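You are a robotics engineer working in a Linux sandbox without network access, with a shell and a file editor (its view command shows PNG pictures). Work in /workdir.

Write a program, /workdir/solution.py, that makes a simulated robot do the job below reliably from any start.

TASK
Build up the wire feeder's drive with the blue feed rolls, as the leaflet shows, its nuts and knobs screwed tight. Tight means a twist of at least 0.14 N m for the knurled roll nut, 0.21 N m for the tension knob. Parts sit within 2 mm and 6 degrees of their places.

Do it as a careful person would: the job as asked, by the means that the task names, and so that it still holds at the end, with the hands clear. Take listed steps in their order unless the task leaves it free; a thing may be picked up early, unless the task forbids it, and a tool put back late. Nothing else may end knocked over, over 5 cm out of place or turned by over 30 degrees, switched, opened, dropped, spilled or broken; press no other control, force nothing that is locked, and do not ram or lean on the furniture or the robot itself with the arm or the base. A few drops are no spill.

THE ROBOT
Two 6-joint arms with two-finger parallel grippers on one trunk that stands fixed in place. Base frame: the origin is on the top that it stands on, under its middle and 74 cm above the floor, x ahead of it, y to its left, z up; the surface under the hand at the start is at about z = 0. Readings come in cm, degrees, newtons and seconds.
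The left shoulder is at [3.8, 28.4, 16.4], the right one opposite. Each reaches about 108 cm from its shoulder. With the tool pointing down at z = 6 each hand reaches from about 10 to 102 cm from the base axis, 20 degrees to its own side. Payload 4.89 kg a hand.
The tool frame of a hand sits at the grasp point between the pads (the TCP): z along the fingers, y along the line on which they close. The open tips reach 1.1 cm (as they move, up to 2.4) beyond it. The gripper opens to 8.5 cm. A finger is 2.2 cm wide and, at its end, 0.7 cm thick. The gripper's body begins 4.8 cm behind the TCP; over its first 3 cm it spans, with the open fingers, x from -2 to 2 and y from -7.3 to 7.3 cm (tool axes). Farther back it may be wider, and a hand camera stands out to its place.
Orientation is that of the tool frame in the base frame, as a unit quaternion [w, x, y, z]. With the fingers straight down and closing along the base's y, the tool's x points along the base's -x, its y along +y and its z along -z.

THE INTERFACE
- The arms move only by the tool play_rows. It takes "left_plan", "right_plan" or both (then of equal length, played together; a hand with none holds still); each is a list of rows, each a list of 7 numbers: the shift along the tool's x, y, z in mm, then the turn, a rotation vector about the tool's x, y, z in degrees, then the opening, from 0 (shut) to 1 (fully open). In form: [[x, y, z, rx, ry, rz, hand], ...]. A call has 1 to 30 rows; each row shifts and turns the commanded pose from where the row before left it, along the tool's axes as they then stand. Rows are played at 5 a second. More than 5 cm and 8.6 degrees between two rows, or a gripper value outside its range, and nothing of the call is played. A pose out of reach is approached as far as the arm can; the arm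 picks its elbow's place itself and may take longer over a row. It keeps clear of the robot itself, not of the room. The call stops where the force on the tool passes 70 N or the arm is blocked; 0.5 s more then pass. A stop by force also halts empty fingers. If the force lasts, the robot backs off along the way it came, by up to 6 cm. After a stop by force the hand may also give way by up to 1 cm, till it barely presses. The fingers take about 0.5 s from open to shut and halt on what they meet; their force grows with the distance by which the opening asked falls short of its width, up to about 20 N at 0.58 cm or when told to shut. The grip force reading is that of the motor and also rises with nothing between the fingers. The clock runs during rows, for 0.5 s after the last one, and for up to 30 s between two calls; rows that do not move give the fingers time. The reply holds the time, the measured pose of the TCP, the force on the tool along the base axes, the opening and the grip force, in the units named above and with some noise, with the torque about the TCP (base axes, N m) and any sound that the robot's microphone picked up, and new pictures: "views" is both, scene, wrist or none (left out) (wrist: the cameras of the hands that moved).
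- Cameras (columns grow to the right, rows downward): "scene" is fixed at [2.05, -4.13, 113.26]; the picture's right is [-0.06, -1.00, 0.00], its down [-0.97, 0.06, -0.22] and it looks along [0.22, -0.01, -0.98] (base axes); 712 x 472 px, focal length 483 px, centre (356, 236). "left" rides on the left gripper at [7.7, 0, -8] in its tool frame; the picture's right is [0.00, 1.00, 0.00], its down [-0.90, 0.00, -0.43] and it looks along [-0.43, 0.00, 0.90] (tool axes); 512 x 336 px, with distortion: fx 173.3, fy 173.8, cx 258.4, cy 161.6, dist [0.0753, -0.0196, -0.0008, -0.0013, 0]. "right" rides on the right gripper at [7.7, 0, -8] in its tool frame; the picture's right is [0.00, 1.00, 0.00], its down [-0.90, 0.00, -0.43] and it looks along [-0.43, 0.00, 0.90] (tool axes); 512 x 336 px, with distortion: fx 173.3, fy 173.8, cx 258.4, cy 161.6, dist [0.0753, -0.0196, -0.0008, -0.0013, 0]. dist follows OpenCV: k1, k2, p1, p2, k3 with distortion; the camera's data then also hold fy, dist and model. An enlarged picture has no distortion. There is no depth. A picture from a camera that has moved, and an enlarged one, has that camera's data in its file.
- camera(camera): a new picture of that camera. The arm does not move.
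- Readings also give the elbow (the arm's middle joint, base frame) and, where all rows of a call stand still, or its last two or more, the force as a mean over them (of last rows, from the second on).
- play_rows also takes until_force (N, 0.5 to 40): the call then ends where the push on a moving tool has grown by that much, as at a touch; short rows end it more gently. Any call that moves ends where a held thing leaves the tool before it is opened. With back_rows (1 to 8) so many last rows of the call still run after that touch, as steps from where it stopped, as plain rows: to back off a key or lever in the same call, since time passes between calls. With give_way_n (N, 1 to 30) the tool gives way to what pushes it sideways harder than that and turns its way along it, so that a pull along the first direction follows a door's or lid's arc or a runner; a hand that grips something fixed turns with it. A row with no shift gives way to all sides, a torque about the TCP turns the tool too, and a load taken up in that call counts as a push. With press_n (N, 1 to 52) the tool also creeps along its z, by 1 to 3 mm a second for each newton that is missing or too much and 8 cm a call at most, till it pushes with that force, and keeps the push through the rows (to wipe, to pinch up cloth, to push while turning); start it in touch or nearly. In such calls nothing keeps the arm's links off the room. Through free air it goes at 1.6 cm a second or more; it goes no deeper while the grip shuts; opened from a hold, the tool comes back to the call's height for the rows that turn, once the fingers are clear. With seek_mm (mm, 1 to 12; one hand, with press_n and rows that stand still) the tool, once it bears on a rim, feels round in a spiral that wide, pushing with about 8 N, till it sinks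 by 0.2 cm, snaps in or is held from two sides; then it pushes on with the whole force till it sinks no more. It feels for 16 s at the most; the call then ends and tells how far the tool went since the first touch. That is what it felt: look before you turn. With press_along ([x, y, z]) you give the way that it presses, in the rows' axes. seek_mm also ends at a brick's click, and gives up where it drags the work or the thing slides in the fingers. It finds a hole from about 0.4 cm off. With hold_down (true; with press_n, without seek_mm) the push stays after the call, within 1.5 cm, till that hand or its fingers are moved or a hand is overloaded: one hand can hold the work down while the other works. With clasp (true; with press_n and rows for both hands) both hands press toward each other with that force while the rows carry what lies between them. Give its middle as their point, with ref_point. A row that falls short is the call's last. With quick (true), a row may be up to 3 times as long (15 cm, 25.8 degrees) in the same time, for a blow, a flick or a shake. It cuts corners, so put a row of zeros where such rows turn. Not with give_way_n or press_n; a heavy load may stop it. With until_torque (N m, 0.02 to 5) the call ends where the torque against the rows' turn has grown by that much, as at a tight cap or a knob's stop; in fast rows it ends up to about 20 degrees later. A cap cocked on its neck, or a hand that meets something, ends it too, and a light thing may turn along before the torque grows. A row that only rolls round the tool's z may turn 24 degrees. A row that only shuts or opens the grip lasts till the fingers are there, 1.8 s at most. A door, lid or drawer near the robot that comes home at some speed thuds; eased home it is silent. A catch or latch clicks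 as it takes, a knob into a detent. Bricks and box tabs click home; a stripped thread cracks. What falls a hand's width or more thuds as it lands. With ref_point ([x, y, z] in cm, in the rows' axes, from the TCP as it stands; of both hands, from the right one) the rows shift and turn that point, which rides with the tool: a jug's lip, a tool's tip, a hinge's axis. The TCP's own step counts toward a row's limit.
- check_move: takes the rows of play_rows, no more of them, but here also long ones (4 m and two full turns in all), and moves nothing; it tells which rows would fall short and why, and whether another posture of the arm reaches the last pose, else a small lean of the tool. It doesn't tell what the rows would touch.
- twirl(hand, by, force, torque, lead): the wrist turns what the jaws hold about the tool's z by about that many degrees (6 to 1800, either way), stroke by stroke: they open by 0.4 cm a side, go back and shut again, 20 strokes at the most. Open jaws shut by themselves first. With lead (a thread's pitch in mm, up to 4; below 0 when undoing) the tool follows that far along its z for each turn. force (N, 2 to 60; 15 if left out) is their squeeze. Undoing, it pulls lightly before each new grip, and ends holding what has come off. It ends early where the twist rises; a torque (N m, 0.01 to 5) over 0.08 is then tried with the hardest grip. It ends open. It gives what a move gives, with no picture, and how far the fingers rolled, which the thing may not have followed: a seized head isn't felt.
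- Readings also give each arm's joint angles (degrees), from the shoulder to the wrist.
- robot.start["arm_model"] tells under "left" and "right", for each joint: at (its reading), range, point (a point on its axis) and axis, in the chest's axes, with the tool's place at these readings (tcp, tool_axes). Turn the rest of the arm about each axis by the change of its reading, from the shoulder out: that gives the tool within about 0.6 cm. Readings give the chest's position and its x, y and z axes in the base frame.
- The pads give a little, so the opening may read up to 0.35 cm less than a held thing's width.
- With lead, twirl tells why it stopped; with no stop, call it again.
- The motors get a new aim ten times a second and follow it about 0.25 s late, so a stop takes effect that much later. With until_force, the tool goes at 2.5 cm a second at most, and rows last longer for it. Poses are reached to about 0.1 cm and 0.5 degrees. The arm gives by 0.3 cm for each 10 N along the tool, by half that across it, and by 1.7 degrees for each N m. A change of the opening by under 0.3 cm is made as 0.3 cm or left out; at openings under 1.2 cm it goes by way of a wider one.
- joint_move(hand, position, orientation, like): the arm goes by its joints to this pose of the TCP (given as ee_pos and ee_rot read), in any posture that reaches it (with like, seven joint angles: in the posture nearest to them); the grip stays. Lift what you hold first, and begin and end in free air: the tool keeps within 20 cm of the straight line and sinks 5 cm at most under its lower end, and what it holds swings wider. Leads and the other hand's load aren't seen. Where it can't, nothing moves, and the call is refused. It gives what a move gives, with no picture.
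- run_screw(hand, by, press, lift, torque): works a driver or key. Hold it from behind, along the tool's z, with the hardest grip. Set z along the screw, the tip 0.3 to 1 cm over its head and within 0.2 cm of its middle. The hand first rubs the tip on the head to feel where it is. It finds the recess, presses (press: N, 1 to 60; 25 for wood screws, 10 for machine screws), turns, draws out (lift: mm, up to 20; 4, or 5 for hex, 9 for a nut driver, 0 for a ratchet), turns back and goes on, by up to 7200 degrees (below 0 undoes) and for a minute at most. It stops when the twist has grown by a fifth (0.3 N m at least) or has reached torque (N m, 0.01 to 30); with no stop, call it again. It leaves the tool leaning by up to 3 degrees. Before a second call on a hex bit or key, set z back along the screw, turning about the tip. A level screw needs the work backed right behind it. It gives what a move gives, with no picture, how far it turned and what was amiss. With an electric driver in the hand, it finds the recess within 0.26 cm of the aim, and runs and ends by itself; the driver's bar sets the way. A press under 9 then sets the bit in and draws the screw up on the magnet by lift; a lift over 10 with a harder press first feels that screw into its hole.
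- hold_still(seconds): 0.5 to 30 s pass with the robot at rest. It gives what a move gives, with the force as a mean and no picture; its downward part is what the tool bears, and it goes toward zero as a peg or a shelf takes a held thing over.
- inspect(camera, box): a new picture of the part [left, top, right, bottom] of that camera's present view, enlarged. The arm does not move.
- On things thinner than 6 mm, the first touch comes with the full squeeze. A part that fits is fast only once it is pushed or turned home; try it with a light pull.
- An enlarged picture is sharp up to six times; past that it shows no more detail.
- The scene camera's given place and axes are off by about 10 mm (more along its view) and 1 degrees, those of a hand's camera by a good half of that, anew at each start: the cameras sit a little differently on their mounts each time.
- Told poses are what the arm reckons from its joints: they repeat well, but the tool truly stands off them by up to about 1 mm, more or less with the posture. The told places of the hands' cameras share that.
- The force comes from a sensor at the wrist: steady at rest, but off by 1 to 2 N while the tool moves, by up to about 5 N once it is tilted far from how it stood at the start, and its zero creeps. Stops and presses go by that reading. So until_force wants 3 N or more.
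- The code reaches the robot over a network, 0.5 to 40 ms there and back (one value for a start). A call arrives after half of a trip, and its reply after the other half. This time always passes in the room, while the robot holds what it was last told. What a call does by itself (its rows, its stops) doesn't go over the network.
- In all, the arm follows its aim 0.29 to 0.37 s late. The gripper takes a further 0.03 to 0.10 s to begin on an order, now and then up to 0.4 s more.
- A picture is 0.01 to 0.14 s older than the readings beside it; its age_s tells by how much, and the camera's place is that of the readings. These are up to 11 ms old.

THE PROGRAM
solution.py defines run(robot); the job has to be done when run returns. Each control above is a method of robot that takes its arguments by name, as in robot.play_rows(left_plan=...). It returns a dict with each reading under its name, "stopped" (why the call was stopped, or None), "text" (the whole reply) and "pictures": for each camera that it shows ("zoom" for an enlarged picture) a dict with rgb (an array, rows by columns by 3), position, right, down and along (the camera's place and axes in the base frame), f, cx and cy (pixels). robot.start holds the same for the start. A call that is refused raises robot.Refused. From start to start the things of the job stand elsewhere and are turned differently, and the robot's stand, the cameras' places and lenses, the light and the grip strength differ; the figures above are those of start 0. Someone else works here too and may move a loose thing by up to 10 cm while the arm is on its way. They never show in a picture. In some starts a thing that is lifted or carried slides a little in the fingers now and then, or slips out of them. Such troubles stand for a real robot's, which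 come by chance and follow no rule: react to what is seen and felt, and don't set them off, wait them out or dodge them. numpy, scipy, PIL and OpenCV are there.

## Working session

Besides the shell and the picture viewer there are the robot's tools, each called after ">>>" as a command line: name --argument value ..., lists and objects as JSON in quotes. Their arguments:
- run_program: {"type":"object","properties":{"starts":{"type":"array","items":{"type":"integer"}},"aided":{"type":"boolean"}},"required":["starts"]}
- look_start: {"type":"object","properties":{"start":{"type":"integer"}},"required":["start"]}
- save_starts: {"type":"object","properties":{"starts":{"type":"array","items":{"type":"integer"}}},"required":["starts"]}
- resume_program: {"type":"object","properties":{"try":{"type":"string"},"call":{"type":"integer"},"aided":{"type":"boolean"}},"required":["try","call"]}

Start 0 reads:
time_s: 0.0
left_ee_pos: [52.09, 20.87, 33.46]
left_ee_rot: [0.0, 0.0, 1.0, 0.0]
left_contact_force: [0.0, 0.0, 0.0]
left_moment: [0.0, 0.0, 0.0]
left_finger_gap: 8.52
left_gripper_force: 0.0
left_joint angles: [9.3, -0.4, 0.0, 92.2, 91.8, 90.0, 9.3]
left_elbow: [5.59, 41.4, 58.9]
right_ee_pos: [53.37, -17.34, 37.39]
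right_ee_rot: [0.0, 0.0, 1.0, 0.0]
right_contact_force: [0.0, 0.0, 0.0]
right_moment: [0.0, 0.0, 0.0]
right_finger_gap: 8.52
right_gripper_force: 0.1
right_joint angles: [13.0, 3.5, 0.0, 82.5, 86.0, 90.0, 13.0]
right_elbow: [8.4, -40.7, 58.79]
chest position: [0.0, -0.01, 16.39]
chest axes: [[1.0, 0.0, 0.0], [0.0, 1.0, 0.0], [0.0, 0.0, 1.0]]
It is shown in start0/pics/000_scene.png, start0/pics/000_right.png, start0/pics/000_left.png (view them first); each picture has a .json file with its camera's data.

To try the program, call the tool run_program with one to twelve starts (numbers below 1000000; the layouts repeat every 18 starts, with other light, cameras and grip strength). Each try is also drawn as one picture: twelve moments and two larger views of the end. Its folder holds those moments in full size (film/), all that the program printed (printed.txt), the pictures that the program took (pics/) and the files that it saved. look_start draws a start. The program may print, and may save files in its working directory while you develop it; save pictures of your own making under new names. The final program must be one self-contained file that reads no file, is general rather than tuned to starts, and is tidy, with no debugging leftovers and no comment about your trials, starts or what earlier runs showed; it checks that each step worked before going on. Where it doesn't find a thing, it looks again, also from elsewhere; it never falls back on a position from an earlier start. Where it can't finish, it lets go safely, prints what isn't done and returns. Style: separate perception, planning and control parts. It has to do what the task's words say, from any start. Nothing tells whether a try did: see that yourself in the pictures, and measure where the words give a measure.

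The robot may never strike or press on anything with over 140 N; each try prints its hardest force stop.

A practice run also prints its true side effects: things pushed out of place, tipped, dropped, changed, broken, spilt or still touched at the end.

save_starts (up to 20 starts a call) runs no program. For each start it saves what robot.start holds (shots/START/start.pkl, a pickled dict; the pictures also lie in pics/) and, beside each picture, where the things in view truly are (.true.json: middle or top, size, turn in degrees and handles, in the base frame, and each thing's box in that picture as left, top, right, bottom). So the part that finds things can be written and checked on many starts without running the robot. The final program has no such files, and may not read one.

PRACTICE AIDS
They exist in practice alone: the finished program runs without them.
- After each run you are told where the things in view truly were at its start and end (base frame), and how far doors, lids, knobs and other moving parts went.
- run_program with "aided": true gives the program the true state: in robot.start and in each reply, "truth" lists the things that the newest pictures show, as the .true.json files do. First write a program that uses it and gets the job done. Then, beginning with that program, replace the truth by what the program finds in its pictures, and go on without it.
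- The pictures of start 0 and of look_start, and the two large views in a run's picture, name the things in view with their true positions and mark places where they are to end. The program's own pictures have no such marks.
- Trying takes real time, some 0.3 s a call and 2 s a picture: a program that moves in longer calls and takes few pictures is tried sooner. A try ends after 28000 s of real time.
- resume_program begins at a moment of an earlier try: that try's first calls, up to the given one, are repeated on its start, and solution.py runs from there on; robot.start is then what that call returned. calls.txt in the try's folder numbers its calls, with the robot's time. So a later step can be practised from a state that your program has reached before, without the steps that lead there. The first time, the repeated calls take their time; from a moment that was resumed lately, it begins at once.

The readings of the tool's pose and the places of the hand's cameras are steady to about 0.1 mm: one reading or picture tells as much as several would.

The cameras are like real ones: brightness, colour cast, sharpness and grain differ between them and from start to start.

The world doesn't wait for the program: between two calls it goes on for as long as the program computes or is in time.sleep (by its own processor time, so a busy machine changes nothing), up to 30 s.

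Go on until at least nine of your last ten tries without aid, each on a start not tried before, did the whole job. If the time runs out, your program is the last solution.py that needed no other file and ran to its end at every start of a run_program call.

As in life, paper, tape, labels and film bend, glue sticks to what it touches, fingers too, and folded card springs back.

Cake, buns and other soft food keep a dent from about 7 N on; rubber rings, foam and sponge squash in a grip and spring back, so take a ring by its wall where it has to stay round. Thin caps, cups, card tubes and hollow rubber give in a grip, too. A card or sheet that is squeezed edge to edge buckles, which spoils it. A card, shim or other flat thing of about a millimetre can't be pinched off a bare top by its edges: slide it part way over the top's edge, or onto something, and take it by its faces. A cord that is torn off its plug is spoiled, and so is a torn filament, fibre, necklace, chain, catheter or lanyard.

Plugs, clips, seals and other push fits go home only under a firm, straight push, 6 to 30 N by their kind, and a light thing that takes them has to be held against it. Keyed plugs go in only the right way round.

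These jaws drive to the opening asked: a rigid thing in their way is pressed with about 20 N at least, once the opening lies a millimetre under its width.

```bash
cd /workdir; ls -laR . | head -50; nproc; free -g; python3 -c "import cv2, scipy, numpy; print(cv2.__version__, scipy.__version__, numpy.__version__)"
```

```text
.:
total 16
drwxr-xr-x  4 agent agent 4096 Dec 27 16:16 .
drwxr-xr-x 22 root  root  4096 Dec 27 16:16 ..
drwxr-xr-x  2 agent agent 4096 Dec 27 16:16 pics
drwxr-xr-x  3 agent agent 4096 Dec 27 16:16 start0

./pics:
total 8
drwxr-xr-x 2 agent agent 4096 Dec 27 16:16 .
drwxr-xr-x 4 agent agent 4096 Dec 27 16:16 ..

./start0:
total 12
drwxr-xr-x 3 agent agent 4096 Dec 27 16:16 .
drwxr-xr-x 4 agent agent 4096 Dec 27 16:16 ..
drwxr-xr-x 2 agent agent 4096 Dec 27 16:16 pics

./start0/pics:
total 1076
drwxr-xr-x 2 agent agent   4096 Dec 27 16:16 .
drwxr-xr-x 3 agent agent   4096 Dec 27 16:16 ..
-rw-r--r-- 1 agent agent    267 Jan  1  1970 000_left.json
-rw-r--r-- 1 agent agent 288368 Jan  1  1970 000_left.png
-rw-r--r-- 1 agent agent    268 Jan  1  1970 000_right.json
-rw-r--r-- 1 agent agent 273570 Jan  1  1970 000_right.png
-rw-r--r-- 1 agent agent    196 Jan  1  1970 000_scene.json
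-rw-r--r-- 1 agent agent 515929 Jan  1  1970 000_scene.png
2
               total        used        free      shared  buff/cache   available
Mem:               3           0           3           0           0           3
Swap:              0           0           0
4.12.0 1.16.1 2.3.5
```

View /workdir/start0/pics/000_scene.png

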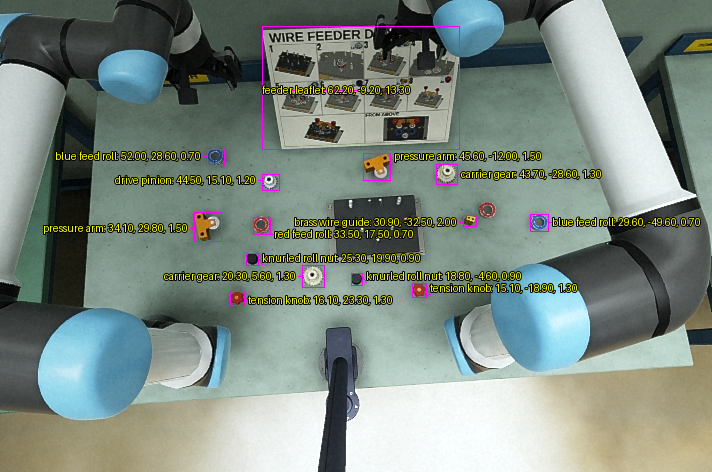

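View /workdir/start0/pics/000_right.png

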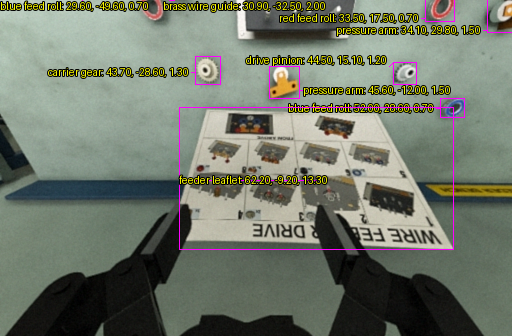

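View /workdir/start0/pics/000_left.png

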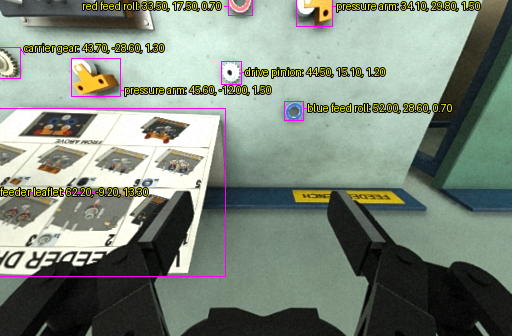

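>>> save_starts --starts '[0,1,2,3,4,5,6,7,8,9,10,11,12,13,14,15,16,17]'

```text
shots/0: start.pkl, pics/000_scene.true.json, pics/000_right.true.json, pics/000_left.true.json
shots/1: start.pkl, pics/000_scene.true.json, pics/000_right.true.json, pics/000_left.true.json
shots/2: start.pkl, pics/000_scene.true.json, pics/000_right.true.json, pics/000_left.true.json
shots/3: start.pkl, pics/000_scene.true.json, pics/000_right.true.json, pics/000_left.true.json
shots/4: start.pkl, pics/000_scene.true.json, pics/000_right.true.json, pics/000_left.true.json
shots/5: start.pkl, pics/000_scene.true.json, pics/000_right.true.json, pics/000_left.true.json
shots/6: start.pkl, pics/000_scene.true.json, pics/000_right.true.json, pics/000_left.true.json
shots/7: start.pkl, pics/000_scene.true.json, pics/000_right.true.json, pics/000_left.true.json
shots/8: start.pkl, pics/000_scene.true.json, pics/000_right.true.json, pics/000_left.true.json
shots/9: start.pkl, pics/000_scene.true.json, pics/000_right.true.json, pics/000_left.true.json
shots/10: start.pkl, pics/000_scene.true.json, pics/000_right.true.json, pics/000_left.true.json
shots/11: start.pkl, pics/000_scene.true.json, pics/000_right.true.json, pics/000_left.true.json
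shots/12: start.pkl, pics/000_scene.true.json, pics/000_right.true.json, pics/000_left.true.json
shots/13: start.pkl, pics/000_scene.true.json, pics/000_right.true.json, pics/000_left.true.json
shots/14: start.pkl, pics/000_scene.true.json, pics/000_right.true.json, pics/000_left.true.json
shots/15: start.pkl, pics/000_scene.true.json, pics/000_right.true.json, pics/000_left.true.json
shots/16: start.pkl, pics/000_scene.true.json, pics/000_right.true.json, pics/000_left.true.json
shots/17: start.pkl, pics/000_scene.true.json, pics/000_right.true.json, pics/000_left.true.json
```

```bash
cd /workdir; cat start0/pics/*.json; cat > solution.py <<'EOF'
import numpy as np
from PIL import Image
def run(robot):
    print({k:v for k,v in robot.start.items() if k not in ('pictures',)})
    print([m for m in dir(robot) if not m.startswith('_')])
    boxes = [[260,20,460,150],[265,35,365,115],[355,35,455,115],[270,105,455,150],[325,180,435,265]]
    for i,b in enumerate(boxes):
        r = robot.inspect(camera='scene', box=b)
        p = r['pictures']['zoom']
        print(r['text'])
        print({k:(v if k!='rgb' else v.shape) for k,v in p.items()})
EOF
```

```text
{"position": [44.35, 20.83, 41.43], "right": [-0.0003, 1.0, 0.0], "down": [0.9023, 0.0004, 0.431], "along": [0.431, 0.0002, -0.9023], "f": 173.3, "cx": 258.4, "cy": 161.6, "fy": 173.8, "dist": [0.0753, -0.0196, -0.0008, -0.0013, 0], "model": "radial", "age_s": 0.036}{"position": [45.58, -17.38, 45.38], "right": [0.0005, 1.0, 0.0012], "down": [0.9028, -0.001, 0.43], "along": [0.43, 0.0009, -0.9028], "f": 173.3, "cx": 258.4, "cy": 161.6, "fy": 173.8, "dist": [0.0753, -0.0196, -0.0008, -0.0013, 0], "model": "radial", "age_s": 0.051}{"position": [2.05, -4.13, 113.26], "right": [-0.0596, -0.9982, 0.0], "down": [-0.9736, 0.0582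, -0.2206], "along": [0.2202, -0.0132, -0.9754], "f": 483.2, "cx": 356.0, "cy": 236.0, "age_s": 0.036}
```

>>> run_program --starts '[0]' --aided true

```text
start 0: the program ran to its end; ended at 0 s after 5 calls; force stops 0; side effects: none; picture: runs/002_start0/film.png
truly, at the start (base frame, cm): drive pinion middle [44.5, 15.1, 1.2], turned 15.0 degrees; brass wire guide middle [30.9, -32.5, 2.0], turned -113.0 degrees; carrier gear middle [20.3, 5.6, 1.3], turned 46.0 degrees; blue feed roll middle [52.0, 28.6, 0.7], turned 106.0 degrees; pressure arm middle [34.1, 29.8, 1.5], turned 11.0 degrees; carrier gear middle [43.7, -28.6, 1.3], turned 80.0 degrees; blue feed roll middle [29.6, -49.6, 0.7], turned -42.0 degrees; pressure arm middle [45.6, -12.0, 1.5], turned -73.0 degrees; knurled roll nut middle [25.3, 19.9, 0.9], turned -39.0 degrees; tension knob middle [16.1, 23.3, 1.3], turned 2.0 degrees; knurled roll nut middle [18.8, -4.6, 0.9], turned -111.0 degrees; tension knob middle [15.1, -18.9, 1.3], turned -85.0 degrees; feeder leaflet middle [62.2, -9.2, 13.3], turned -91.0 degrees; red feed roll middle [33.5, 17.5, 0.7], turned -90.0 degrees
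truly, at the end (base frame, cm): drive pinion middle [44.5, 15.1, 1.2], turned 15.0 degrees; brass wire guide middle [30.9, -32.5, 2.0], turned -113.0 degrees; carrier gear middle [20.3, 5.6, 1.3], turned 46.0 degrees; blue feed roll middle [52.0, 28.6, 0.7], turned 106.0 degrees; pressure arm middle [34.1, 29.8, 1.5], turned 11.0 degrees; carrier gear middle [43.7, -28.6, 1.3], turned 80.0 degrees; blue feed roll middle [29.6, -49.6, 0.7], turned -42.0 degrees; pressure arm middle [45.6, -12.0, 1.5], turned -73.0 degrees; knurled roll nut middle [25.3, 19.9, 0.9], turned -39.0 degrees; tension knob middle [16.1, 23.3, 1.3], turned 2.0 degrees; knurled roll nut middle [18.8, -4.6, 0.9], turned -111.0 degrees; tension knob middle [15.1, -18.9, 1.3], turned -85.0 degrees; feeder leaflet middle [62.2, -9.2, 13.3], turned -91.0 degrees; red feed roll middle [33.5, 17.5, 0.7], turned -90.0 degrees
 0.9869, 0.0], [-0.1616, -0.9869, 0.0], [0.9869, -0.1616, 0.0006], [-0.0006, 0.0001, 1.0]], 'slides': [False, False, False, False, False, False, False], 'tcp': [52.08, 20.87, 17.09], 'tool_axes': [[-1.0, -0.0004, -0.0006], [-0.0004, 1.0, -0.0001], [0.0006, -0.0001, -1.0]]}, 'right': {'at': [12.97, 3.48, 0.0, 82.47, 85.96, 89.96, 12.97], 'range': [[-170.0, 170.0], [-95.0, 112.0], [0.0, 0.0], [2.0, 164.0], [-66.0, 273.0], [-170.0, 170.0], [-175.0, 175.0]], 'point': [[6.0, -42.0, 0.0], [2.9, -28.55, 0.0], [2.9, -28.55, 0.0], [8.36, -40.74, 42.43], [46.46, -31.96, 45.19], [43.61, -19.59, 45.19], [53.35, -17.34, 35.19]], 'axis': [[0.0, 0.0, 1.0], [-0.2244, 0.9745, 0.0], [0.0, 0.0, 0.0], [-0.2244, 0.9745, 0.0], [0.2244, -0.9745, 0.0], [-0.9745, -0.2244, -0.0001], [0.0, 0.0007, -1.0]], 'slides': [False, False, False, False, False, False, False], 'tcp': [53.35, -17.33, 20.99], 'tool_axes':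 [[-1.0, 0.0001, 0.0], [0.0001, 1.0, 0.0007], [0.0, 0.0007, -1.0]]}}}
['Refused', 'start']
3.56 times; it has an f, cx and cy of its own
{'position': array([  2.05,  -4.13, 113.26]), 'right': array([-0.0596, -0.9982,  0.    ]), 'down': array([-0.9736,  0.0582, -0.2206]), 'along': array([ 0.2202, -0.0132, -0.9754]), 'f': 1720.1, 'cx': 341.8, 'cy': 773.6, 'age_s': 0.033, 'rgb': (472, 712, 3)}
5.90 times; it has an f, cx and cy of its own
{'position': array([  2.05,  -4.13, 113.26]), 'right': array([-0.0596, -0.9982,  0.    ]), 'down': array([-0.9736,  0.0582, -0.2206]), 'along': array([ 0.2202, -0.0132, -0.9754]), 'f': 2850.7, 'cx': 597.9, 'cy': 1185.9, 'age_s': 0.04, 'rgb': (472, 712, 3)}
5.90 times; it has an f, cx and cy of its own
{'position': array([  2.05,  -4.13, 113.26]), 'right': array([-0.0596, -0.9982,  0.    ]), 'down': array([-0.9736,  0.0582, -0.2206]), 'along': array([ 0.2202, -0.0132, -0.9754]), 'f': 2850.7, 'cx': 66.9, 'cy': 1185.9, 'age_s': 0.026, 'rgb': (472, 712, 3)}
3.85 times; it has an f, cx and cy of its own
{'position': array([  2.05,  -4.13, 113.26]), 'right': array([-0.0596, -0.9982,  0.    ]), 'down': array([-0.9736,  0.0582, -0.2206]), 'along': array([ 0.2202, -0.0132, -0.9754]), 'f': 1859.5, 'cx': 331.0, 'cy': 653.6, 'age_s': 0.023, 'rgb': (472, 712, 3)}
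5.55 times; it has an f, cx and cy of its own
{'position': array([  2.05,  -4.13, 113.26]), 'right': array([-0.0596, -0.9982,  0.    ]), 'down': array([-0.9736,  0.0582, -0.2206]), 'along': array([ 0.2202, -0.0132, -0.9754]), 'f': 2683.0, 'cx': 222.7, 'cy': 311.0, 'age_s': 0.043, 'rgb': (472, 712, 3)}
```

```bash
cd /workdir; ls -R runs | head -60; cat runs/002_start0/printed.txt | head -c 12000; echo; cat runs/002_start0/calls.txt; cat shots/0/pics/000_scene.true.json
```

```text
runs:
002_start0

runs/002_start0:
calls.txt
film
film.png
pics
printed.txt
solution.py

runs/002_start0/film:
00_0s.png
01_0s.png
02_0s.png
03_0s.png
04_0s.png
05_0s.png
06_0s.png
07_0s.png
08_0s.png
09_0s.png
10_0s.png
11_0s.png

runs/002_start0/pics:
000_left.json
000_left.png
000_right.json
000_right.png
000_scene.json
000_scene.png
001_zoom.json
001_zoom.png
002_zoom.json
002_zoom.png
003_zoom.json
003_zoom.png
004_zoom.json
004_zoom.png
005_zoom.json
005_zoom.png
{'stopped': None, 'text': 'time_s: 0.0\nleft_ee_pos: [52.09, 20.87, 33.46]\nleft_ee_rot: [0.0, 0.0, 1.0, 0.0]\nleft_contact_force: [0.0, 0.0, 0.0]\nleft_moment: [0.0, 0.0, 0.0]\nleft_finger_gap: 8.52\nleft_gripper_force: 0.0\nleft_joint angles: [9.3, -0.4, 0.0, 92.2, 91.8, 90.0, 9.3]\nleft_elbow: [5.59, 41.4, 58.9]\nright_ee_pos: [53.37, -17.34, 37.39]\nright_ee_rot: [0.0, 0.0, 1.0, 0.0]\nright_contact_force: [0.0, 0.0, 0.0]\nright_moment: [0.0, 0.0, 0.0]\nright_finger_gap: 8.52\nright_gripper_force: 0.1\nright_joint angles: [13.0, 3.5, 0.0, 82.5, 86.0, 90.0, 13.0]\nright_elbow: [8.4, -40.7, 58.79]\nchest position: [0.0, -0.01, 16.39]\nchest axes: [[1.0, 0.0, 0.0], [0.0, 1.0, 0.0], [0.0, 0.0, 1.0]]', 'time_s': 0.0, 'left_ee_pos': [52.09, 20.87, 33.46], 'left_ee_rot': [0.0, 0.0, 1.0, 0.0], 'left_contact_force': [0.0, 0.0, 0.0],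 'left_moment': [0.0, 0.0, 0.0], 'left_finger_gap': 8.52, 'left_gripper_force': 0.0, 'left_joint angles': [9.3, -0.4, 0.0, 92.2, 91.8, 90.0, 9.3], 'left_elbow': [5.59, 41.4, 58.9], 'right_ee_pos': [53.37, -17.34, 37.39], 'right_ee_rot': [0.0, 0.0, 1.0, 0.0], 'right_contact_force': [0.0, 0.0, 0.0], 'right_moment': [0.0, 0.0, 0.0], 'right_finger_gap': 8.52, 'right_gripper_force': 0.1, 'right_joint angles': [13.0, 3.5, 0.0, 82.5, 86.0, 90.0, 13.0], 'right_elbow': [8.4, -40.7, 58.79], 'chest position': [0.0, -0.01, 16.39], 'chest axes': [[1.0, 0.0, 0.0], [0.0, 1.0, 0.0], [0.0, 0.0, 1.0]], 'truth': [{'name': 'drive pinion', 'centre': [44.5, 15.1, 1.2], 'size': [4.0, 3.9, 2.4], 'yaw': 15.0, 'tilt': 0, 'foot_top_z': [0.0, 2.4]}, {'name': 'brass wire guide', 'centre': [30.9, -32.5, 2.0], 'size': [2.0, 1.2, 4.0], 'yaw': -113.0, 'tilt': 0, 'foot_top_z': [0.0, 4.0]}, {'name': 'carrier gear', 'centre': [20.3, 5.6, 1.3], 'size': [5.2, 5.2, 2.6], 'yaw': 46.0, 'tilt': 0, 'foot_top_z': [0.0, 2.7]}, {'name': 'blue feed roll', 'centre': [52.0, 28.6, 0.7], 'size': [3.9, 3.9, 1.4], 'yaw': 106.0, 'tilt': 0, 'foot_top_z': [0.0, 1.4]}, {'name': 'pressure arm', 'centre': [34.1, 29.8, 1.5], 'size': [6.2, 5.4, 3.0], 'yaw': 11.0, 'tilt': 0, 'foot_top_z': [0.0, 3.0]}, {'name': 'carrier gear', 'centre': [43.7, -28.6, 1.3], 'size': [5.2, 5.2, 2.6], 'yaw': 80.0, 'tilt': 0, 'foot_top_z': [0.0, 2.7]}, {'name': 'blue feed roll', 'centre': [29.6, -49.6, 0.7], 'size': [3.9, 3.9, 1.4], 'yaw': -42.0, 'tilt': 0, 'foot_top_z': [0.0, 1.4]}, {'name': 'pressure arm', 'centre': [45.6, -12.0, 1.5], 'size': [6.2, 5.4, 3.0], 'yaw': -73.0, 'tilt': 0, 'foot_top_z': [0.0, 3.0]}, {'name': 'knurled roll nut', 'centre': [25.3, 19.9, 0.9], 'size': [2.6, 2.6, 1.7], 'yaw': -39.0, 'tilt': 0, 'foot_top_z': [0.0, 1.7]}, {'name':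 'tension knob', 'centre': [16.1, 23.3, 1.3], 'size': [3.2, 2.9, 2.5], 'yaw': 2.0, 'tilt': 0, 'foot_top_z': [0.0, 2.5]}, {'name': 'knurled roll nut', 'centre': [18.8, -4.6, 0.9], 'size': [2.6, 2.6, 1.7], 'yaw': -111.0, 'tilt': 0, 'foot_top_z': [0.0, 1.7]}, {'name': 'tension knob', 'centre': [15.1, -18.9, 1.3], 'size': [3.2, 2.9, 2.5], 'yaw': -85.0, 'tilt': 0, 'foot_top_z': [0.0, 2.5]}, {'name': 'feeder leaflet', 'centre': [62.2, -9.2, 13.3], 'size': [42.0, 19.3, 26.5], 'yaw': -91.0, 'tilt': 0, 'foot_top_z': [0.0, 26.5]}, {'name': 'red feed roll', 'centre': [33.5, 17.5, 0.7], 'size': [3.9, 3.9, 1.4], 'yaw': -90.0, 'tilt': 0, 'foot_top_z': [0.0, 1.4]}], 'arm_model': {'left': {'at': [9.3, -0.42, 0.0, 92.2, 91.82, 90.0, 9.33], 'range': [[-170.0, 170.0], [-95.0, 112.0], [0.0, 0.0], [2.0, 164.0], [-66.0, 273.0], [-170.0, 170.0], [-175.0, 175.0]], 'point': [[6.0, 42.0, 0.0], [3.77, 28.38, 0.0], [3.77, 28.38, 0.0], [5.58, 41.36, 42.5], [44.25, 35.03, 41.28], [42.19, 22.49, 41.28], [52.07, 20.88, 31.29]], 'axis': [[0.0, 0.0, -1.0], [0.1616, 0.9869, 0.0], [0.0, 0.0, 0.0], [0.1616, 0.9869, 0.0], [-0.1616, -0.9869, 0.0], [0.9869, -0.1616, 0.0006], [-0.0006, 0.0001, 1.0]], 'slides': [False, False, False, False, False, False, False], 'tcp': [52.08, 20.87, 17.09], 'tool_axes': [[-1.0, -0.0004, -0.0006], [-0.0004, 1.0, -0.0001], [0.0006, -0.0001, -1.0]]}, 'right': {'at': [12.97, 3.48, 0.0, 82.47, 85.96, 89.96, 12.97], 'range': [[-170.0, 170.0], [-95.0, 112.0], [0.0, 0.0], [2.0, 164.0], [-66.0, 273.0], [-170.0, 170.0], [-175.0, 175.0]], 'point': [[6.0, -42.0, 0.0], [2.9, -28.55, 0.0], [2.9, -28.55, 0.0], [8.36, -40.74, 42.43], [46.46, -31.96, 45.19], [43.61, -19.59, 45.19], [53.35, -17.34, 35.19]], 'axis': [[0.0, 0.0, 1.0], [-0.2244, 0.9745, 0.0], [0.0, 0.0, 0.0], [-0.2244, 0.9745, 0.0],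 [0.2244, -0.9745, 0.0], [-0.9745, -0.2244, -0.0001], [0.0, 0.0007, -1.0]], 'slides': [False, False, False, False, False, False, False], 'tcp': [53.35, -17.33, 20.99], 'tool_axes': [[-1.0, 0.0001, 0.0], [0.0001, 1.0, 0.0007], [0.0, 0.0007, -1.0]]}}}
['Refused', 'start']
3.56 times; it has an f, cx and cy of its own
{'position': array([  2.05,  -4.13, 113.26]), 'right': array([-0.0596, -0.9982,  0.    ]), 'down': array([-0.9736,  0.0582, -0.2206]), 'along': array([ 0.2202, -0.0132, -0.9754]), 'f': 1720.1, 'cx': 341.8, 'cy': 773.6, 'age_s': 0.033, 'rgb': (472, 712, 3)}
5.90 times; it has an f, cx and cy of its own
{'position': array([  2.05,  -4.13, 113.26]), 'right': array([-0.0596, -0.9982,  0.    ]), 'down': array([-0.9736,  0.0582, -0.2206]), 'along': array([ 0.2202, -0.0132, -0.9754]), 'f': 2850.7, 'cx': 597.9, 'cy': 1185.9, 'age_s': 0.04, 'rgb': (472, 712, 3)}
5.90 times; it has an f, cx and cy of its own
{'position': array([  2.05,  -4.13, 113.26]), 'right': array([-0.0596, -0.9982,  0.    ]), 'down': array([-0.9736,  0.0582, -0.2206]), 'along': array([ 0.2202, -0.0132, -0.9754]), 'f': 2850.7, 'cx': 66.9, 'cy': 1185.9, 'age_s': 0.026, 'rgb': (472, 712, 3)}
3.85 times; it has an f, cx and cy of its own
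{'position': array([  2.05,  -4.13, 113.26]), 'right': array([-0.0596, -0.9982,  0.    ]), 'down': array([-0.9736,  0.0582, -0.2206]), 'along': array([ 0.2202, -0.0132, -0.9754]), 'f': 1859.5, 'cx': 331.0, 'cy': 653.6, 'age_s': 0.023, 'rgb': (472, 712, 3)}
5.55 times; it has an f, cx and cy of its own
{'position': array([  2.05,  -4.13, 113.26]), 'right': array([-0.0596, -0.9982,  0.    ]), 'down': array([-0.9736,  0.0582, -0.2206]), 'along': array([ 0.2202, -0.0132, -0.9754]), 'f': 2683.0, 'cx': 222.7, 'cy': 311.0, 'age_s': 0.043, 'rgb': (472, 712, 3)}

1 0.0 s inspect
2 0.1 s inspect
3 0.1 s inspect
4 0.1 s inspect
5 0.1 s inspect
{"time_s": 0.0, "things": [{"name": "drive pinion", "centre": [44.5, 15.1, 1.2], "size": [4.0, 3.9, 2.4], "yaw": 15.0, "tilt": 0, "foot_top_z": [0.0, 2.4], "box": [262, 174, 279, 190]}, {"name": "brass wire guide", "centre": [30.9, -32.5, 2.0], "size": [2.0, 1.2, 4.0], "yaw": -113.0, "tilt": 0, "foot_top_z": [0.0, 4.0], "box": [463, 215, 476, 226]}, {"name": "carrier gear", "centre": [20.3, 5.6, 1.3], "size": [5.2, 5.2, 2.6], "yaw": 46.0, "tilt": 0, "foot_top_z": [0.0, 2.7], "box": [302, 265, 324, 287]}, {"name": "blue feed roll", "centre": [52.0, 28.6, 0.7], "size": [3.9, 3.9, 1.4], "yaw": 106.0, "tilt": 0, "foot_top_z": [0.0, 1.4], "box": [207, 149, 224, 165]}, {"name": "pressure arm", "centre": [34.1, 29.8, 1.5], "size": [6.2, 5.4, 3.0], "yaw": 11.0, "tilt": 0, "foot_top_z": [0.0, 3.0], "box": [194, 212, 221, 241]}, {"name": "carrier gear", "centre": [43.7, -28.6, 1.3], "size": [5.2, 5.2, 2.6], "yaw": 80.0, "tilt": 0, "foot_top_z": [0.0, 2.7], "box": [436, 164, 457, 184]}, {"name": "blue feed roll", "centre": [29.6, -49.6, 0.7], "size": [3.9, 3.9, 1.4], "yaw": -42.0, "tilt": 0, "foot_top_z": [0.0, 1.4], "box": [530, 214, 548, 231]}, {"name":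 "pressure arm", "centre": [45.6, -12.0, 1.5], "size": [6.2, 5.4, 3.0], "yaw": -73.0, "tilt": 0, "foot_top_z": [0.0, 3.0], "box": [363, 153, 390, 180]}, {"name": "knurled roll nut", "centre": [25.3, 19.9, 0.9], "size": [2.6, 2.6, 1.7], "yaw": -39.0, "tilt": 0, "foot_top_z": [0.0, 1.7], "box": [246, 253, 258, 265]}, {"name": "tension knob", "centre": [16.1, 23.3, 1.3], "size": [3.2, 2.9, 2.5], "yaw": 2.0, "tilt": 0, "foot_top_z": [0.0, 2.5], "box": [230, 291, 244, 305]}, {"name": "knurled roll nut", "centre": [18.8, -4.6, 0.9], "size": [2.6, 2.6, 1.7], "yaw": -111.0, "tilt": 0, "foot_top_z": [0.0, 1.7], "box": [351, 273, 362, 285]}, {"name": "tension knob", "centre": [15.1, -18.9, 1.3], "size": [3.2, 2.9, 2.5], "yaw": -85.0, "tilt": 0, "foot_top_z": [0.0, 2.5], "box": [412, 283, 426, 297]}, {"name": "feeder leaflet", "centre": [62.2, -9.2, 13.3], "size": [42.0, 19.3, 26.5], "yaw": -91.0, "tilt": 0, "foot_top_z": [0.0, 26.5], "box": [262, 26, 459, 149]}, {"name": "red feed roll", "centre": [33.5, 17.5, 0.7], "size": [3.9, 3.9, 1.4], "yaw": -90.0, "tilt": 0, "foot_top_z": [0.0, 1.4], "box": [253, 217, 270, 234]}]}
```

View /workdir/runs/002_start0/pics/001_zoom.png

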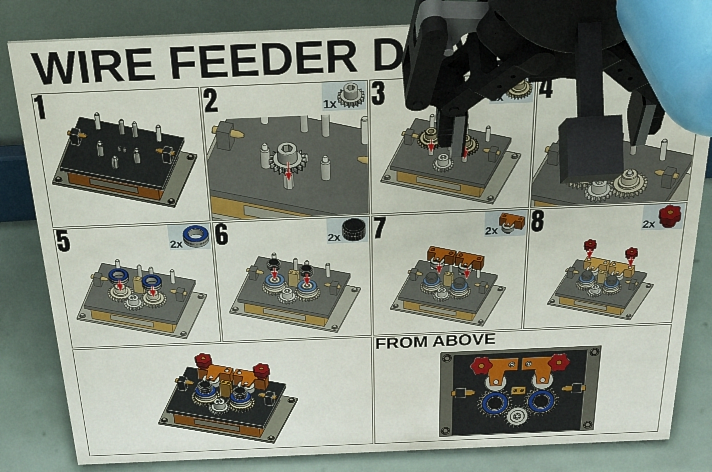

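View /workdir/runs/002_start0/pics/002_zoom.png

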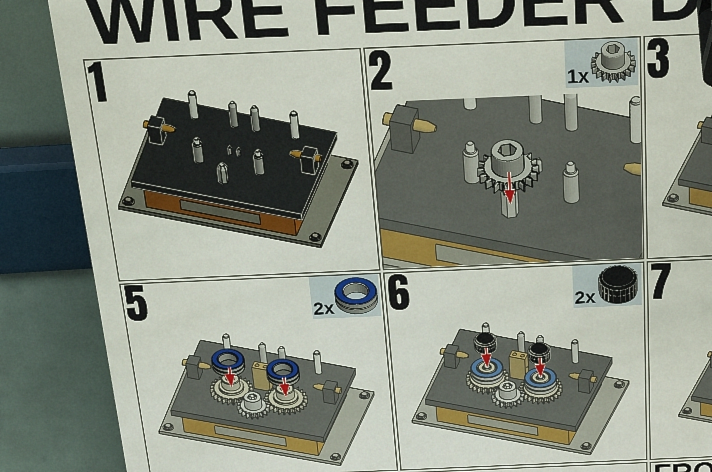

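View /workdir/runs/002_start0/pics/005_zoom.png

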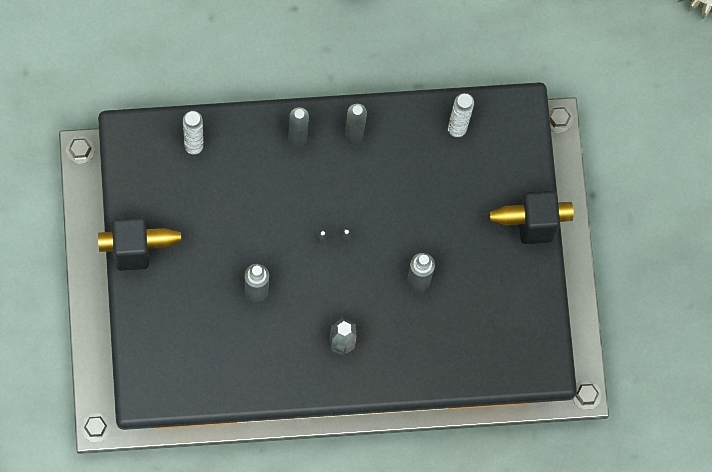

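View /workdir/runs/002_start0/film.png

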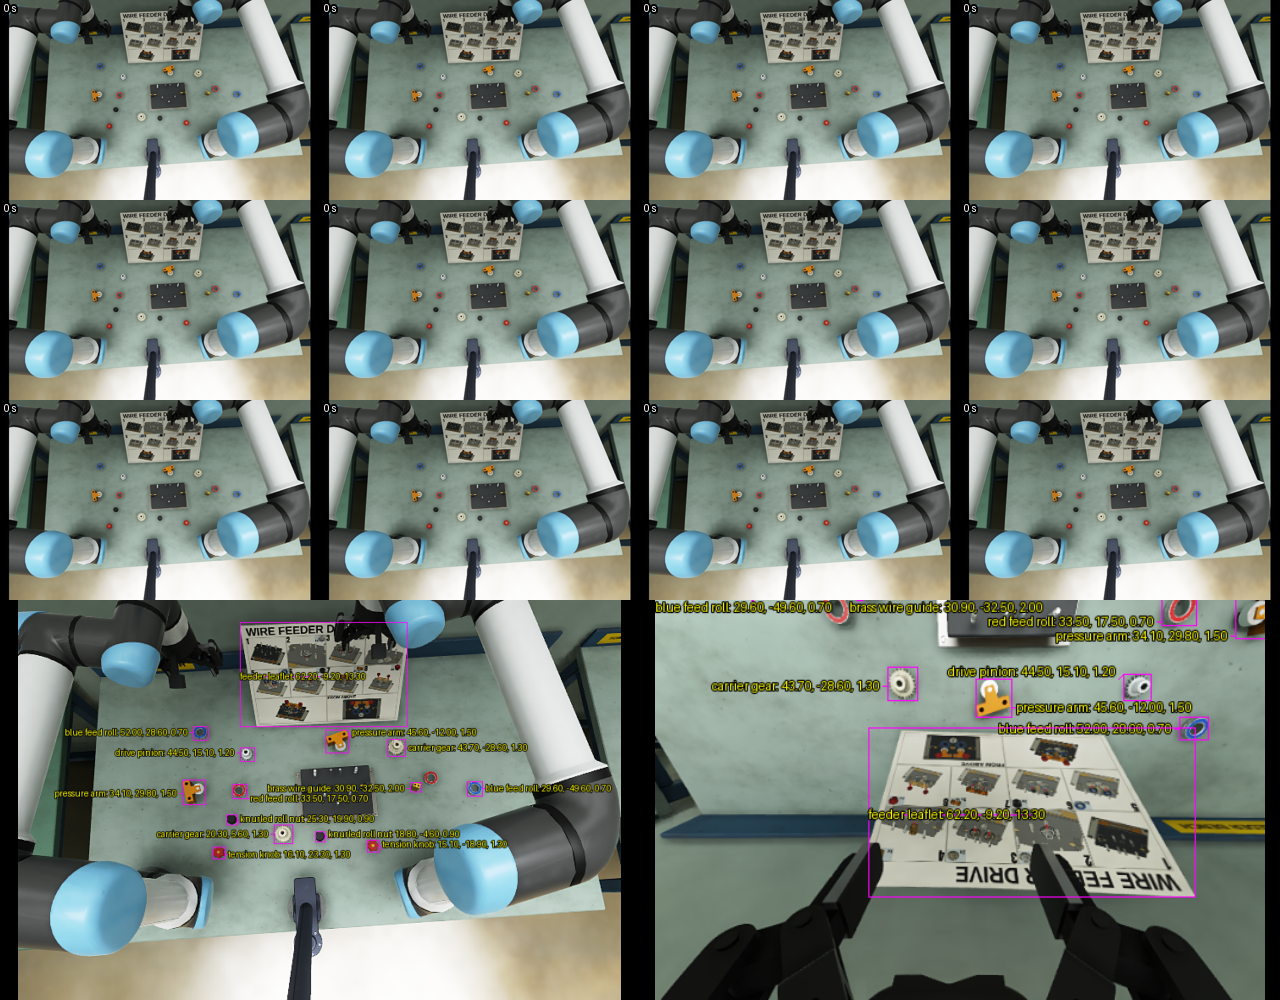

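```bash
cd /workdir; mkdir -p dev out; cat > dev/mont.py <<'EOF'
import sys, numpy as np
from PIL import Image, ImageDraw
def montage(files, out, cols=3, scale=1.0, crop=None, labels=None):
    ims=[]
    for i,f in enumerate(files):
        im = Image.open(f).convert('RGB') if isinstance(f,str) else Image.fromarray(f)
        if crop: im=im.crop(crop)
        if scale!=1: im=im.resize((int(im.width*scale),int(im.height*scale)),Image.LANCZOS)
        d=ImageDraw.Draw(im); d.text((3,3), labels[i] if labels else (f[-30:] if isinstance(f,str) else str(i)), fill=(255,255,0))
        ims.append(im)
    w=max(i.width for i in ims); h=max(i.height for i in ims)
    rows=(len(ims)+cols-1)//cols
    M=Image.new('RGB',(w*cols,h*rows))
    for i,im in enumerate(ims): M.paste(im,((i%cols)*w,(i//cols)*h))
    M.save(out)
if __name__=='__main__':
    montage(sys.argv[4:], sys.argv[1], int(sys.argv[2]), float(sys.argv[3]))
EOF
python3 dev/mont.py out/a.png 3 0.9 $(for i in 0 1 2 3 4 5 6 7 8; do echo shots/$i/pics/000_scene.png; done)
python3 dev/mont.py out/b.png 3 0.9 $(for i in 9 10 11 12 13 14 15 16 17; do echo shots/$i/pics/000_scene.png; done)
python3 - <<'EOF'
import pickle, json
for i in range(18):
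    s=pickle.load(open(f'shots/{i}/start.pkl','rb'))
    t=json.load(open(f'shots/{i}/pics/000_scene.true.json'))['things']
    p=s['pictures']['scene']
    print(i, s['left_ee_pos'], s['right_ee_pos'], s['chest position'], p['position'], p['f'], len(t), s['pictures']['left']['f'],s['pictures']['left']['dist'])
    print('   ', [(x['name'][:9],x['centre'][:2]) for x in t if 'leaflet' in x['name']], 'xr', min(x['centre'][0] for x in t), max(x['centre'][0] for x in t if 'leaf' not in x['name']), 'yr', min(x['centre'][1] for x in t), max(x['centre'][1] for x in t))
    print('   ', sorted(set((x['name'][:8],tuple(x['size']),x['tilt']) for x in t)))
EOF
```

```text
0 [52.09, 20.87, 33.46] [53.37, -17.34, 37.39] [0.0, -0.01, 16.39] [  2.05  -4.13 113.26] 483.2 14 173.3 [ 0.0753 -0.0196 -0.0008 -0.0013  0.    ]
    [('feeder le', [62.2, -9.2])] xr 15.1 52.0 yr -49.6 29.8
    [('blue fee', (3.9, 3.9, 1.4), 0), ('brass wi', (2.0, 1.2, 4.0), 0), ('carrier ', (5.2, 5.2, 2.6), 0), ('drive pi', (4.0, 3.9, 2.4), 0), ('feeder l', (42.0, 19.3, 26.5), 0), ('knurled ', (2.6, 2.6, 1.7), 0), ('pressure', (6.2, 5.4, 3.0), 0), ('red feed', (3.9, 3.9, 1.4), 0), ('tension ', (3.2, 2.9, 2.5), 0)]
1 [40.56, 49.02, 29.34] [47.44, 0.28, 27.87] [-0.01, -0.01, 16.4] [ -3.79  27.42 110.15] 582.4 13 173.3 [ 0.0753 -0.0196 -0.0008 -0.0013  0.    ]
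    [('feeder le', [61.5, 17.2])] xr 14.1 56.8 yr -30.7 46.3
    [('blue fee', (3.9, 3.9, 1.4), 0), ('brass wi', (2.0, 1.2, 4.0), 0), ('drive pi', (4.0, 3.9, 2.4), 0), ('feeder l', (42.0, 19.3, 26.5), 0), ('knurled ', (2.6, 2.6, 1.7), 0), ('pressure', (6.2, 5.4, 3.0), 0), ('red feed', (3.9, 3.9, 1.4), 0), ('tension ', (3.2, 2.9, 2.5), 0)]
2 [49.72, 26.04, 31.11] [51.66, -21.9, 28.85] [0.0, -0.0, 16.39] [ -1.17   2.1  115.8 ] 480.7 15 173.3 [ 0.0753 -0.0196 -0.0008 -0.0013  0.    ]
    [('feeder le', [59.8, -5.5])] xr 7.8 58.9 yr -38.2 43.9
    [('blue fee', (3.9, 3.9, 1.4), 0), ('brass wi', (2.0, 1.2, 4.0), 0), ('carrier ', (5.2, 5.2, 2.6), 0), ('drive pi', (4.0, 3.9, 2.4), 0), ('feeder l', (42.0, 19.3, 26.5), 0), ('knurled ', (2.6, 2.6, 1.7), 0), ('pressure', (6.2, 5.4, 3.0), 0), ('red feed', (3.9, 3.9, 1.4), 0), ('tension ', (3.2, 2.9, 2.5), 0)]
3 [61.27, 18.46, 27.82] [50.25, -24.95, 29.66] [-0.0, 0.02, 16.4] [  0.23 -77.67  70.69] 598.9 15 173.3 [ 0.0753 -0.0196 -0.0008 -0.0013  0.    ]
    [('feeder le', [60.4, -13.7])] xr 16.3 55.7 yr -45.9 34.5
    [('blue fee', (3.9, 3.9, 1.4), 0), ('brass wi', (2.0, 1.2, 4.0), 0), ('carrier ', (5.2, 5.2, 2.6), 0), ('drive pi', (4.0, 3.9, 2.4), 0), ('feeder l', (42.0, 19.3, 26.5), 0), ('knurled ', (2.6, 2.6, 1.7), 0), ('pressure', (6.2, 5.4, 3.0), 0), ('red feed', (3.9, 3.9, 1.4), 0), ('tension ', (3.2, 2.9, 2.5), 0)]
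4 [53.3, 17.31, 37.95] [50.38, -24.7, 35.65] [-0.0, -0.0, 16.39] [ -7.99   5.49 107.09] 423.3 15 173.3 [ 0.0753 -0.0196 -0.0008 -0.0013  0.    ]
    [('feeder le', [54.0, 2.4])] xr 7.9 58.5 yr -48.2 30.4
    [('blue fee', (3.9, 3.9, 1.4), 0), ('brass wi', (2.0, 1.2, 4.0), 0), ('carrier ', (5.2, 5.2, 2.6), 0), ('drive pi', (4.0, 3.9, 2.4), 0), ('feeder l', (42.0, 19.3, 26.5), 0), ('knurled ', (2.6, 2.6, 1.7), 0), ('pressure', (6.2, 5.4, 3.0), 0), ('red feed', (3.9, 3.9, 1.4), 0), ('tension ', (3.2, 2.9, 2.5), 0)]
5 [52.06, 33.23, 34.19] [53.64, -16.4, 37.56] [-0.0, -0.0, 16.4] [ -5.01   3.91 108.88] 552.4 13 173.3 [ 0.0753 -0.0196 -0.0008 -0.0013  0.    ]
    [('feeder le', [54.7, -11.5])] xr 7.1 49.7 yr -46.4 23.1
    [('blue fee', (3.9, 3.9, 1.4), 0), ('brass wi', (2.0, 1.2, 4.0), 0), ('carrier ', (5.2, 5.2, 2.6), 0), ('drive pi', (4.0, 3.9, 2.4), 0), ('feeder l', (42.0, 19.3, 26.5), 0), ('knurled ', (2.6, 2.6, 1.7), 0), ('pressure', (6.2, 5.4, 3.0), 0), ('red feed', (3.9, 3.9, 1.4), 0), ('tension ', (3.2, 2.9, 2.5), 0)]
6 [62.4, 25.23, 28.86] [57.05, -24.0, 34.83] [-0.02, 0.01, 16.4] [ -2.72   9.86 117.27] 495.6 14 173.3 [ 0.0753 -0.0196 -0.0008 -0.0013  0.    ]
    [('feeder le', [57.9, -4.3])] xr 7.2 52.7 yr -47.9 24.1
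    [('blue fee', (3.9, 3.9, 1.4), 0), ('brass wi', (2.0, 1.2, 4.0), 0), ('carrier ', (5.2, 5.2, 2.6), 0), ('drive pi', (4.0, 3.9, 2.4), 0), ('feeder l', (42.0, 19.3, 26.5), 0), ('knurled ', (2.6, 2.6, 1.7), 0), ('pressure', (6.2, 5.4, 3.0), 0), ('red feed', (3.9, 3.9, 1.4), 0), ('tension ', (3.2, 2.9, 2.5), 0)]
7 [44.48, 45.96, 33.5] [56.03, -2.79, 34.45] [-0.01, 0.0, 16.4] [-17.27  17.4  104.58] 420.7 13 173.3 [ 0.0753 -0.0196 -0.0008 -0.0013  0.    ]
    [('feeder le', [54.6, -1.2])] xr 2.7 40.0 yr -30.7 43.1
    [('blue fee', (3.9, 3.9, 1.4), 0), ('carrier ', (5.2, 5.2, 2.6), 0), ('drive pi', (4.0, 3.9, 2.4), 0), ('feeder l', (42.0, 19.3, 26.5), 0), ('knurled ', (2.6, 2.6, 1.7), 0), ('pressure', (6.2, 5.4, 3.0), 0), ('red feed', (3.9, 3.9, 1.4), 0), ('tension ', (3.2, 2.9, 2.5), 0)]
8 [39.86, 51.28, 32.29] [38.47, 4.95, 35.34] [-0.02, -0.01, 16.39] [ -8.69 -17.8  113.26] 492.4 14 173.3 [ 0.0753 -0.0196 -0.0008 -0.0013  0.    ]
    [('feeder le', [55.7, 1.5])] xr 7.8 39.9 yr -40.6 46.8
    [('blue fee', (3.9, 3.9, 1.4), 0), ('brass wi', (2.0, 1.2, 4.0), 0), ('carrier ', (5.2, 5.2, 2.6), 0), ('drive pi', (4.0, 3.9, 2.4), 0), ('feeder l', (42.0, 19.3, 26.5), 0), ('knurled ', (2.6, 2.6, 1.7), 0), ('pressure', (6.2, 5.4, 3.0), 0), ('red feed', (3.9, 3.9, 1.4), 0), ('tension ', (3.2, 2.9, 2.5), 0)]
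9 [55.33, 31.09, 33.96] [57.17, -25.15, 30.65] [0.0, 0.02, 16.4] [ -2.82   5.05 106.7 ] 455.3 15 173.3 [ 0.0753 -0.0196 -0.0008 -0.0013  0.    ]
    [('feeder le', [56.0, 11.7])] xr -2.1 55.6 yr -35.8 33.5
    [('blue fee', (3.9, 3.9, 1.4), 0), ('brass wi', (2.0, 1.2, 4.0), 0), ('carrier ', (5.2, 5.2, 2.6), 0), ('drive pi', (4.0, 3.9, 2.4), 0), ('feeder l', (42.0, 19.3, 26.5), 0), ('knurled ', (2.6, 2.6, 1.7), 0), ('pressure', (6.2, 5.4, 3.0), 0), ('red feed', (3.9, 3.9, 1.4), 0), ('tension ', (3.2, 2.9, 2.5), 0)]
10 [43.1, 46.79, 35.65] [47.24, 4.66, 28.07] [0.0, -0.01, 16.4] [ -2.02  14.07 112.27] 536.0 15 173.3 [ 0.0753 -0.0196 -0.0008 -0.0013  0.    ]
    [('feeder le', [62.6, 14.2])] xr 16.6 50.1 yr -33.6 52.1
    [('blue fee', (3.9, 3.9, 1.4), 0), ('brass wi', (2.0, 1.2, 4.0), 0), ('carrier ', (5.2, 5.2, 2.6), 0), ('drive pi', (4.0, 3.9, 2.4), 0), ('feeder l', (42.0, 19.3, 26.5), 0), ('knurled ', (2.6, 2.6, 1.7), 0), ('pressure', (6.2, 5.4, 3.0), 0), ('red feed', (3.9, 3.9, 1.4), 0), ('tension ', (3.2, 2.9, 2.5), 0)]
11 [58.84, 26.31, 34.95] [53.31, -27.75, 32.93] [-0.02, -0.01, 16.4] [  1.36   5.24 106.63] 454.6 15 173.3 [ 0.0753 -0.0196 -0.0008 -0.0013  0.    ]
    [('feeder le', [59.4, -10.9])] xr 13.0 59.0 yr -43.1 31.2
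    [('blue fee', (3.9, 3.9, 1.4), 0), ('brass wi', (2.0, 1.2, 4.0), 0), ('carrier ', (5.2, 5.2, 2.6), 0), ('drive pi', (4.0, 3.9, 2.4), 0), ('feeder l', (42.0, 19.3, 26.5), 0), ('knurled ', (2.6, 2.6, 1.7), 0), ('pressure', (6.2, 5.4, 3.0), 0), ('red feed', (3.9, 3.9, 1.4), 0), ('tension ', (3.2, 2.9, 2.5), 0)]
12 [46.61, -9.16, 32.87] [53.94, -57.99, 37.12] [0.01, -0.0, 16.41] [-16.99  -4.59 151.7 ] 648.4 13 173.3 [ 0.0753 -0.0196 -0.0008 -0.0013  0.    ]
    [('feeder le', [60.6, -12.2])] xr 14.9 47.3 yr -48.6 31.6
    [('blue fee', (3.9, 3.9, 1.4), 0), ('brass wi', (2.0, 1.2, 4.0), 0), ('carrier ', (5.2, 5.2, 2.6), 0), ('drive pi', (4.0, 3.9, 2.4), 0), ('feeder l', (42.0, 19.3, 26.5), 0), ('knurled ', (2.6, 2.6, 1.7), 0), ('pressure', (6.2, 5.4, 3.0), 0), ('red feed', (3.9, 3.9, 1.4), 0), ('tension ', (3.2, 2.9, 2.5), 0)]
13 [59.91, 40.0, 29.98] [54.64, -12.82, 35.02] [0.02, 0.0, 16.39] [-12.16   2.72 115.24] 519.6 12 173.3 [ 0.0753 -0.0196 -0.0008 -0.0013  0.    ]
    [('feeder le', [56.7, -13.6])] xr 10.3 50.2 yr -47.8 28.6
    [('blue fee', (3.9, 3.9, 1.4), 0), ('brass wi', (2.0, 1.2, 4.0), 0), ('carrier ', (5.2, 5.2, 2.6), 0), ('drive pi', (4.0, 3.9, 2.4), 0), ('feeder l', (42.0, 19.3, 26.5), 0), ('knurled ', (2.6, 2.6, 1.7), 0), ('pressure', (6.2, 5.4, 3.0), 0), ('tension ', (3.2, 2.9, 2.5), 0)]
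14 [39.2, 51.61, 31.08] [47.21, 4.35, 27.86] [0.01, -0.01, 16.39] [ -4.47  -4.35 120.11] 553.0 13 173.3 [ 0.0753 -0.0196 -0.0008 -0.0013  0.    ]
    [('feeder le', [59.1, -5.7])] xr 9.7 52.6 yr -42.3 34.7
    [('blue fee', (3.9, 3.9, 1.4), 0), ('brass wi', (2.0, 1.2, 4.0), 0), ('carrier ', (5.2, 5.2, 2.6), 0), ('drive pi', (4.0, 3.9, 2.4), 0), ('feeder l', (42.0, 19.3, 26.5), 0), ('knurled ', (2.6, 2.6, 1.7), 0), ('pressure', (6.2, 5.4, 3.0), 0), ('red feed', (3.9, 3.9, 1.4), 0), ('tension ', (3.2, 2.9, 2.5), 0)]
15 [53.36, 17.32, 35.93] [59.89, -23.82, 32.69] [0.01, 0.01, 16.4] [-12.24   4.35 104.76] 409.1 14 173.3 [ 0.0753 -0.0196 -0.0008 -0.0013  0.    ]
    [('feeder le', [56.9, -1.0])] xr 9.6 48.3 yr -38.7 36.9
    [('blue fee', (3.9, 3.9, 1.4), 0), ('brass wi', (2.0, 1.2, 4.0), 0), ('carrier ', (5.2, 5.2, 2.6), 0), ('drive pi', (4.0, 3.9, 2.4), 0), ('feeder l', (42.0, 19.3, 26.5), 0), ('knurled ', (2.6, 2.6, 1.7), 0), ('pressure', (6.2, 5.4, 3.0), 0), ('red feed', (3.9, 3.9, 1.4), 0), ('tension ', (3.2, 2.9, 2.5), 0)]
16 [53.6, 57.96, 31.21] [38.46, 5.36, 30.64] [-0.0, -0.01, 16.41] [ 11.45 -88.77  71.35] 527.4 14 173.3 [ 0.0753 -0.0196 -0.0008 -0.0013  0.    ]
    [('feeder le', [54.4, -1.2])] xr 11.1 55.7 yr -46.2 44.8
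    [('blue fee', (3.9, 3.9, 1.4), 0), ('brass wi', (2.0, 1.2, 4.0), 0), ('carrier ', (5.2, 5.2, 2.6), 0), ('drive pi', (4.0, 3.9, 2.4), 0), ('feeder l', (42.0, 19.3, 26.5), 0), ('knurled ', (2.6, 2.6, 1.7), 0), ('pressure', (6.2, 5.4, 3.0), 0), ('red feed', (3.9, 3.9, 1.4), 0), ('tension ', (3.2, 2.9, 2.5), 0)]
17 [49.42, 26.54, 33.3] [57.84, -18.36, 29.42] [-0.0, 0.01, 16.41] [ -5.34 -71.58  64.32] 648.4 12 173.3 [ 0.0753 -0.0196 -0.0008 -0.0013  0.    ]
    [('feeder le', [59.0, -12.9])] xr 16.1 56.0 yr -39.1 26.5
    [('blue fee', (3.9, 3.9, 1.4), 0), ('brass wi', (2.0, 1.2, 4.0), 0), ('drive pi', (4.0, 3.9, 2.4), 0), ('feeder l', (42.0, 19.3, 26.5), 0), ('knurled ', (2.6, 2.6, 1.7), 0), ('pressure', (6.2, 5.4, 3.0), 0), ('red feed', (3.9, 3.9, 1.4), 0), ('tension ', (3.2, 2.9, 2.5), 0)]
```

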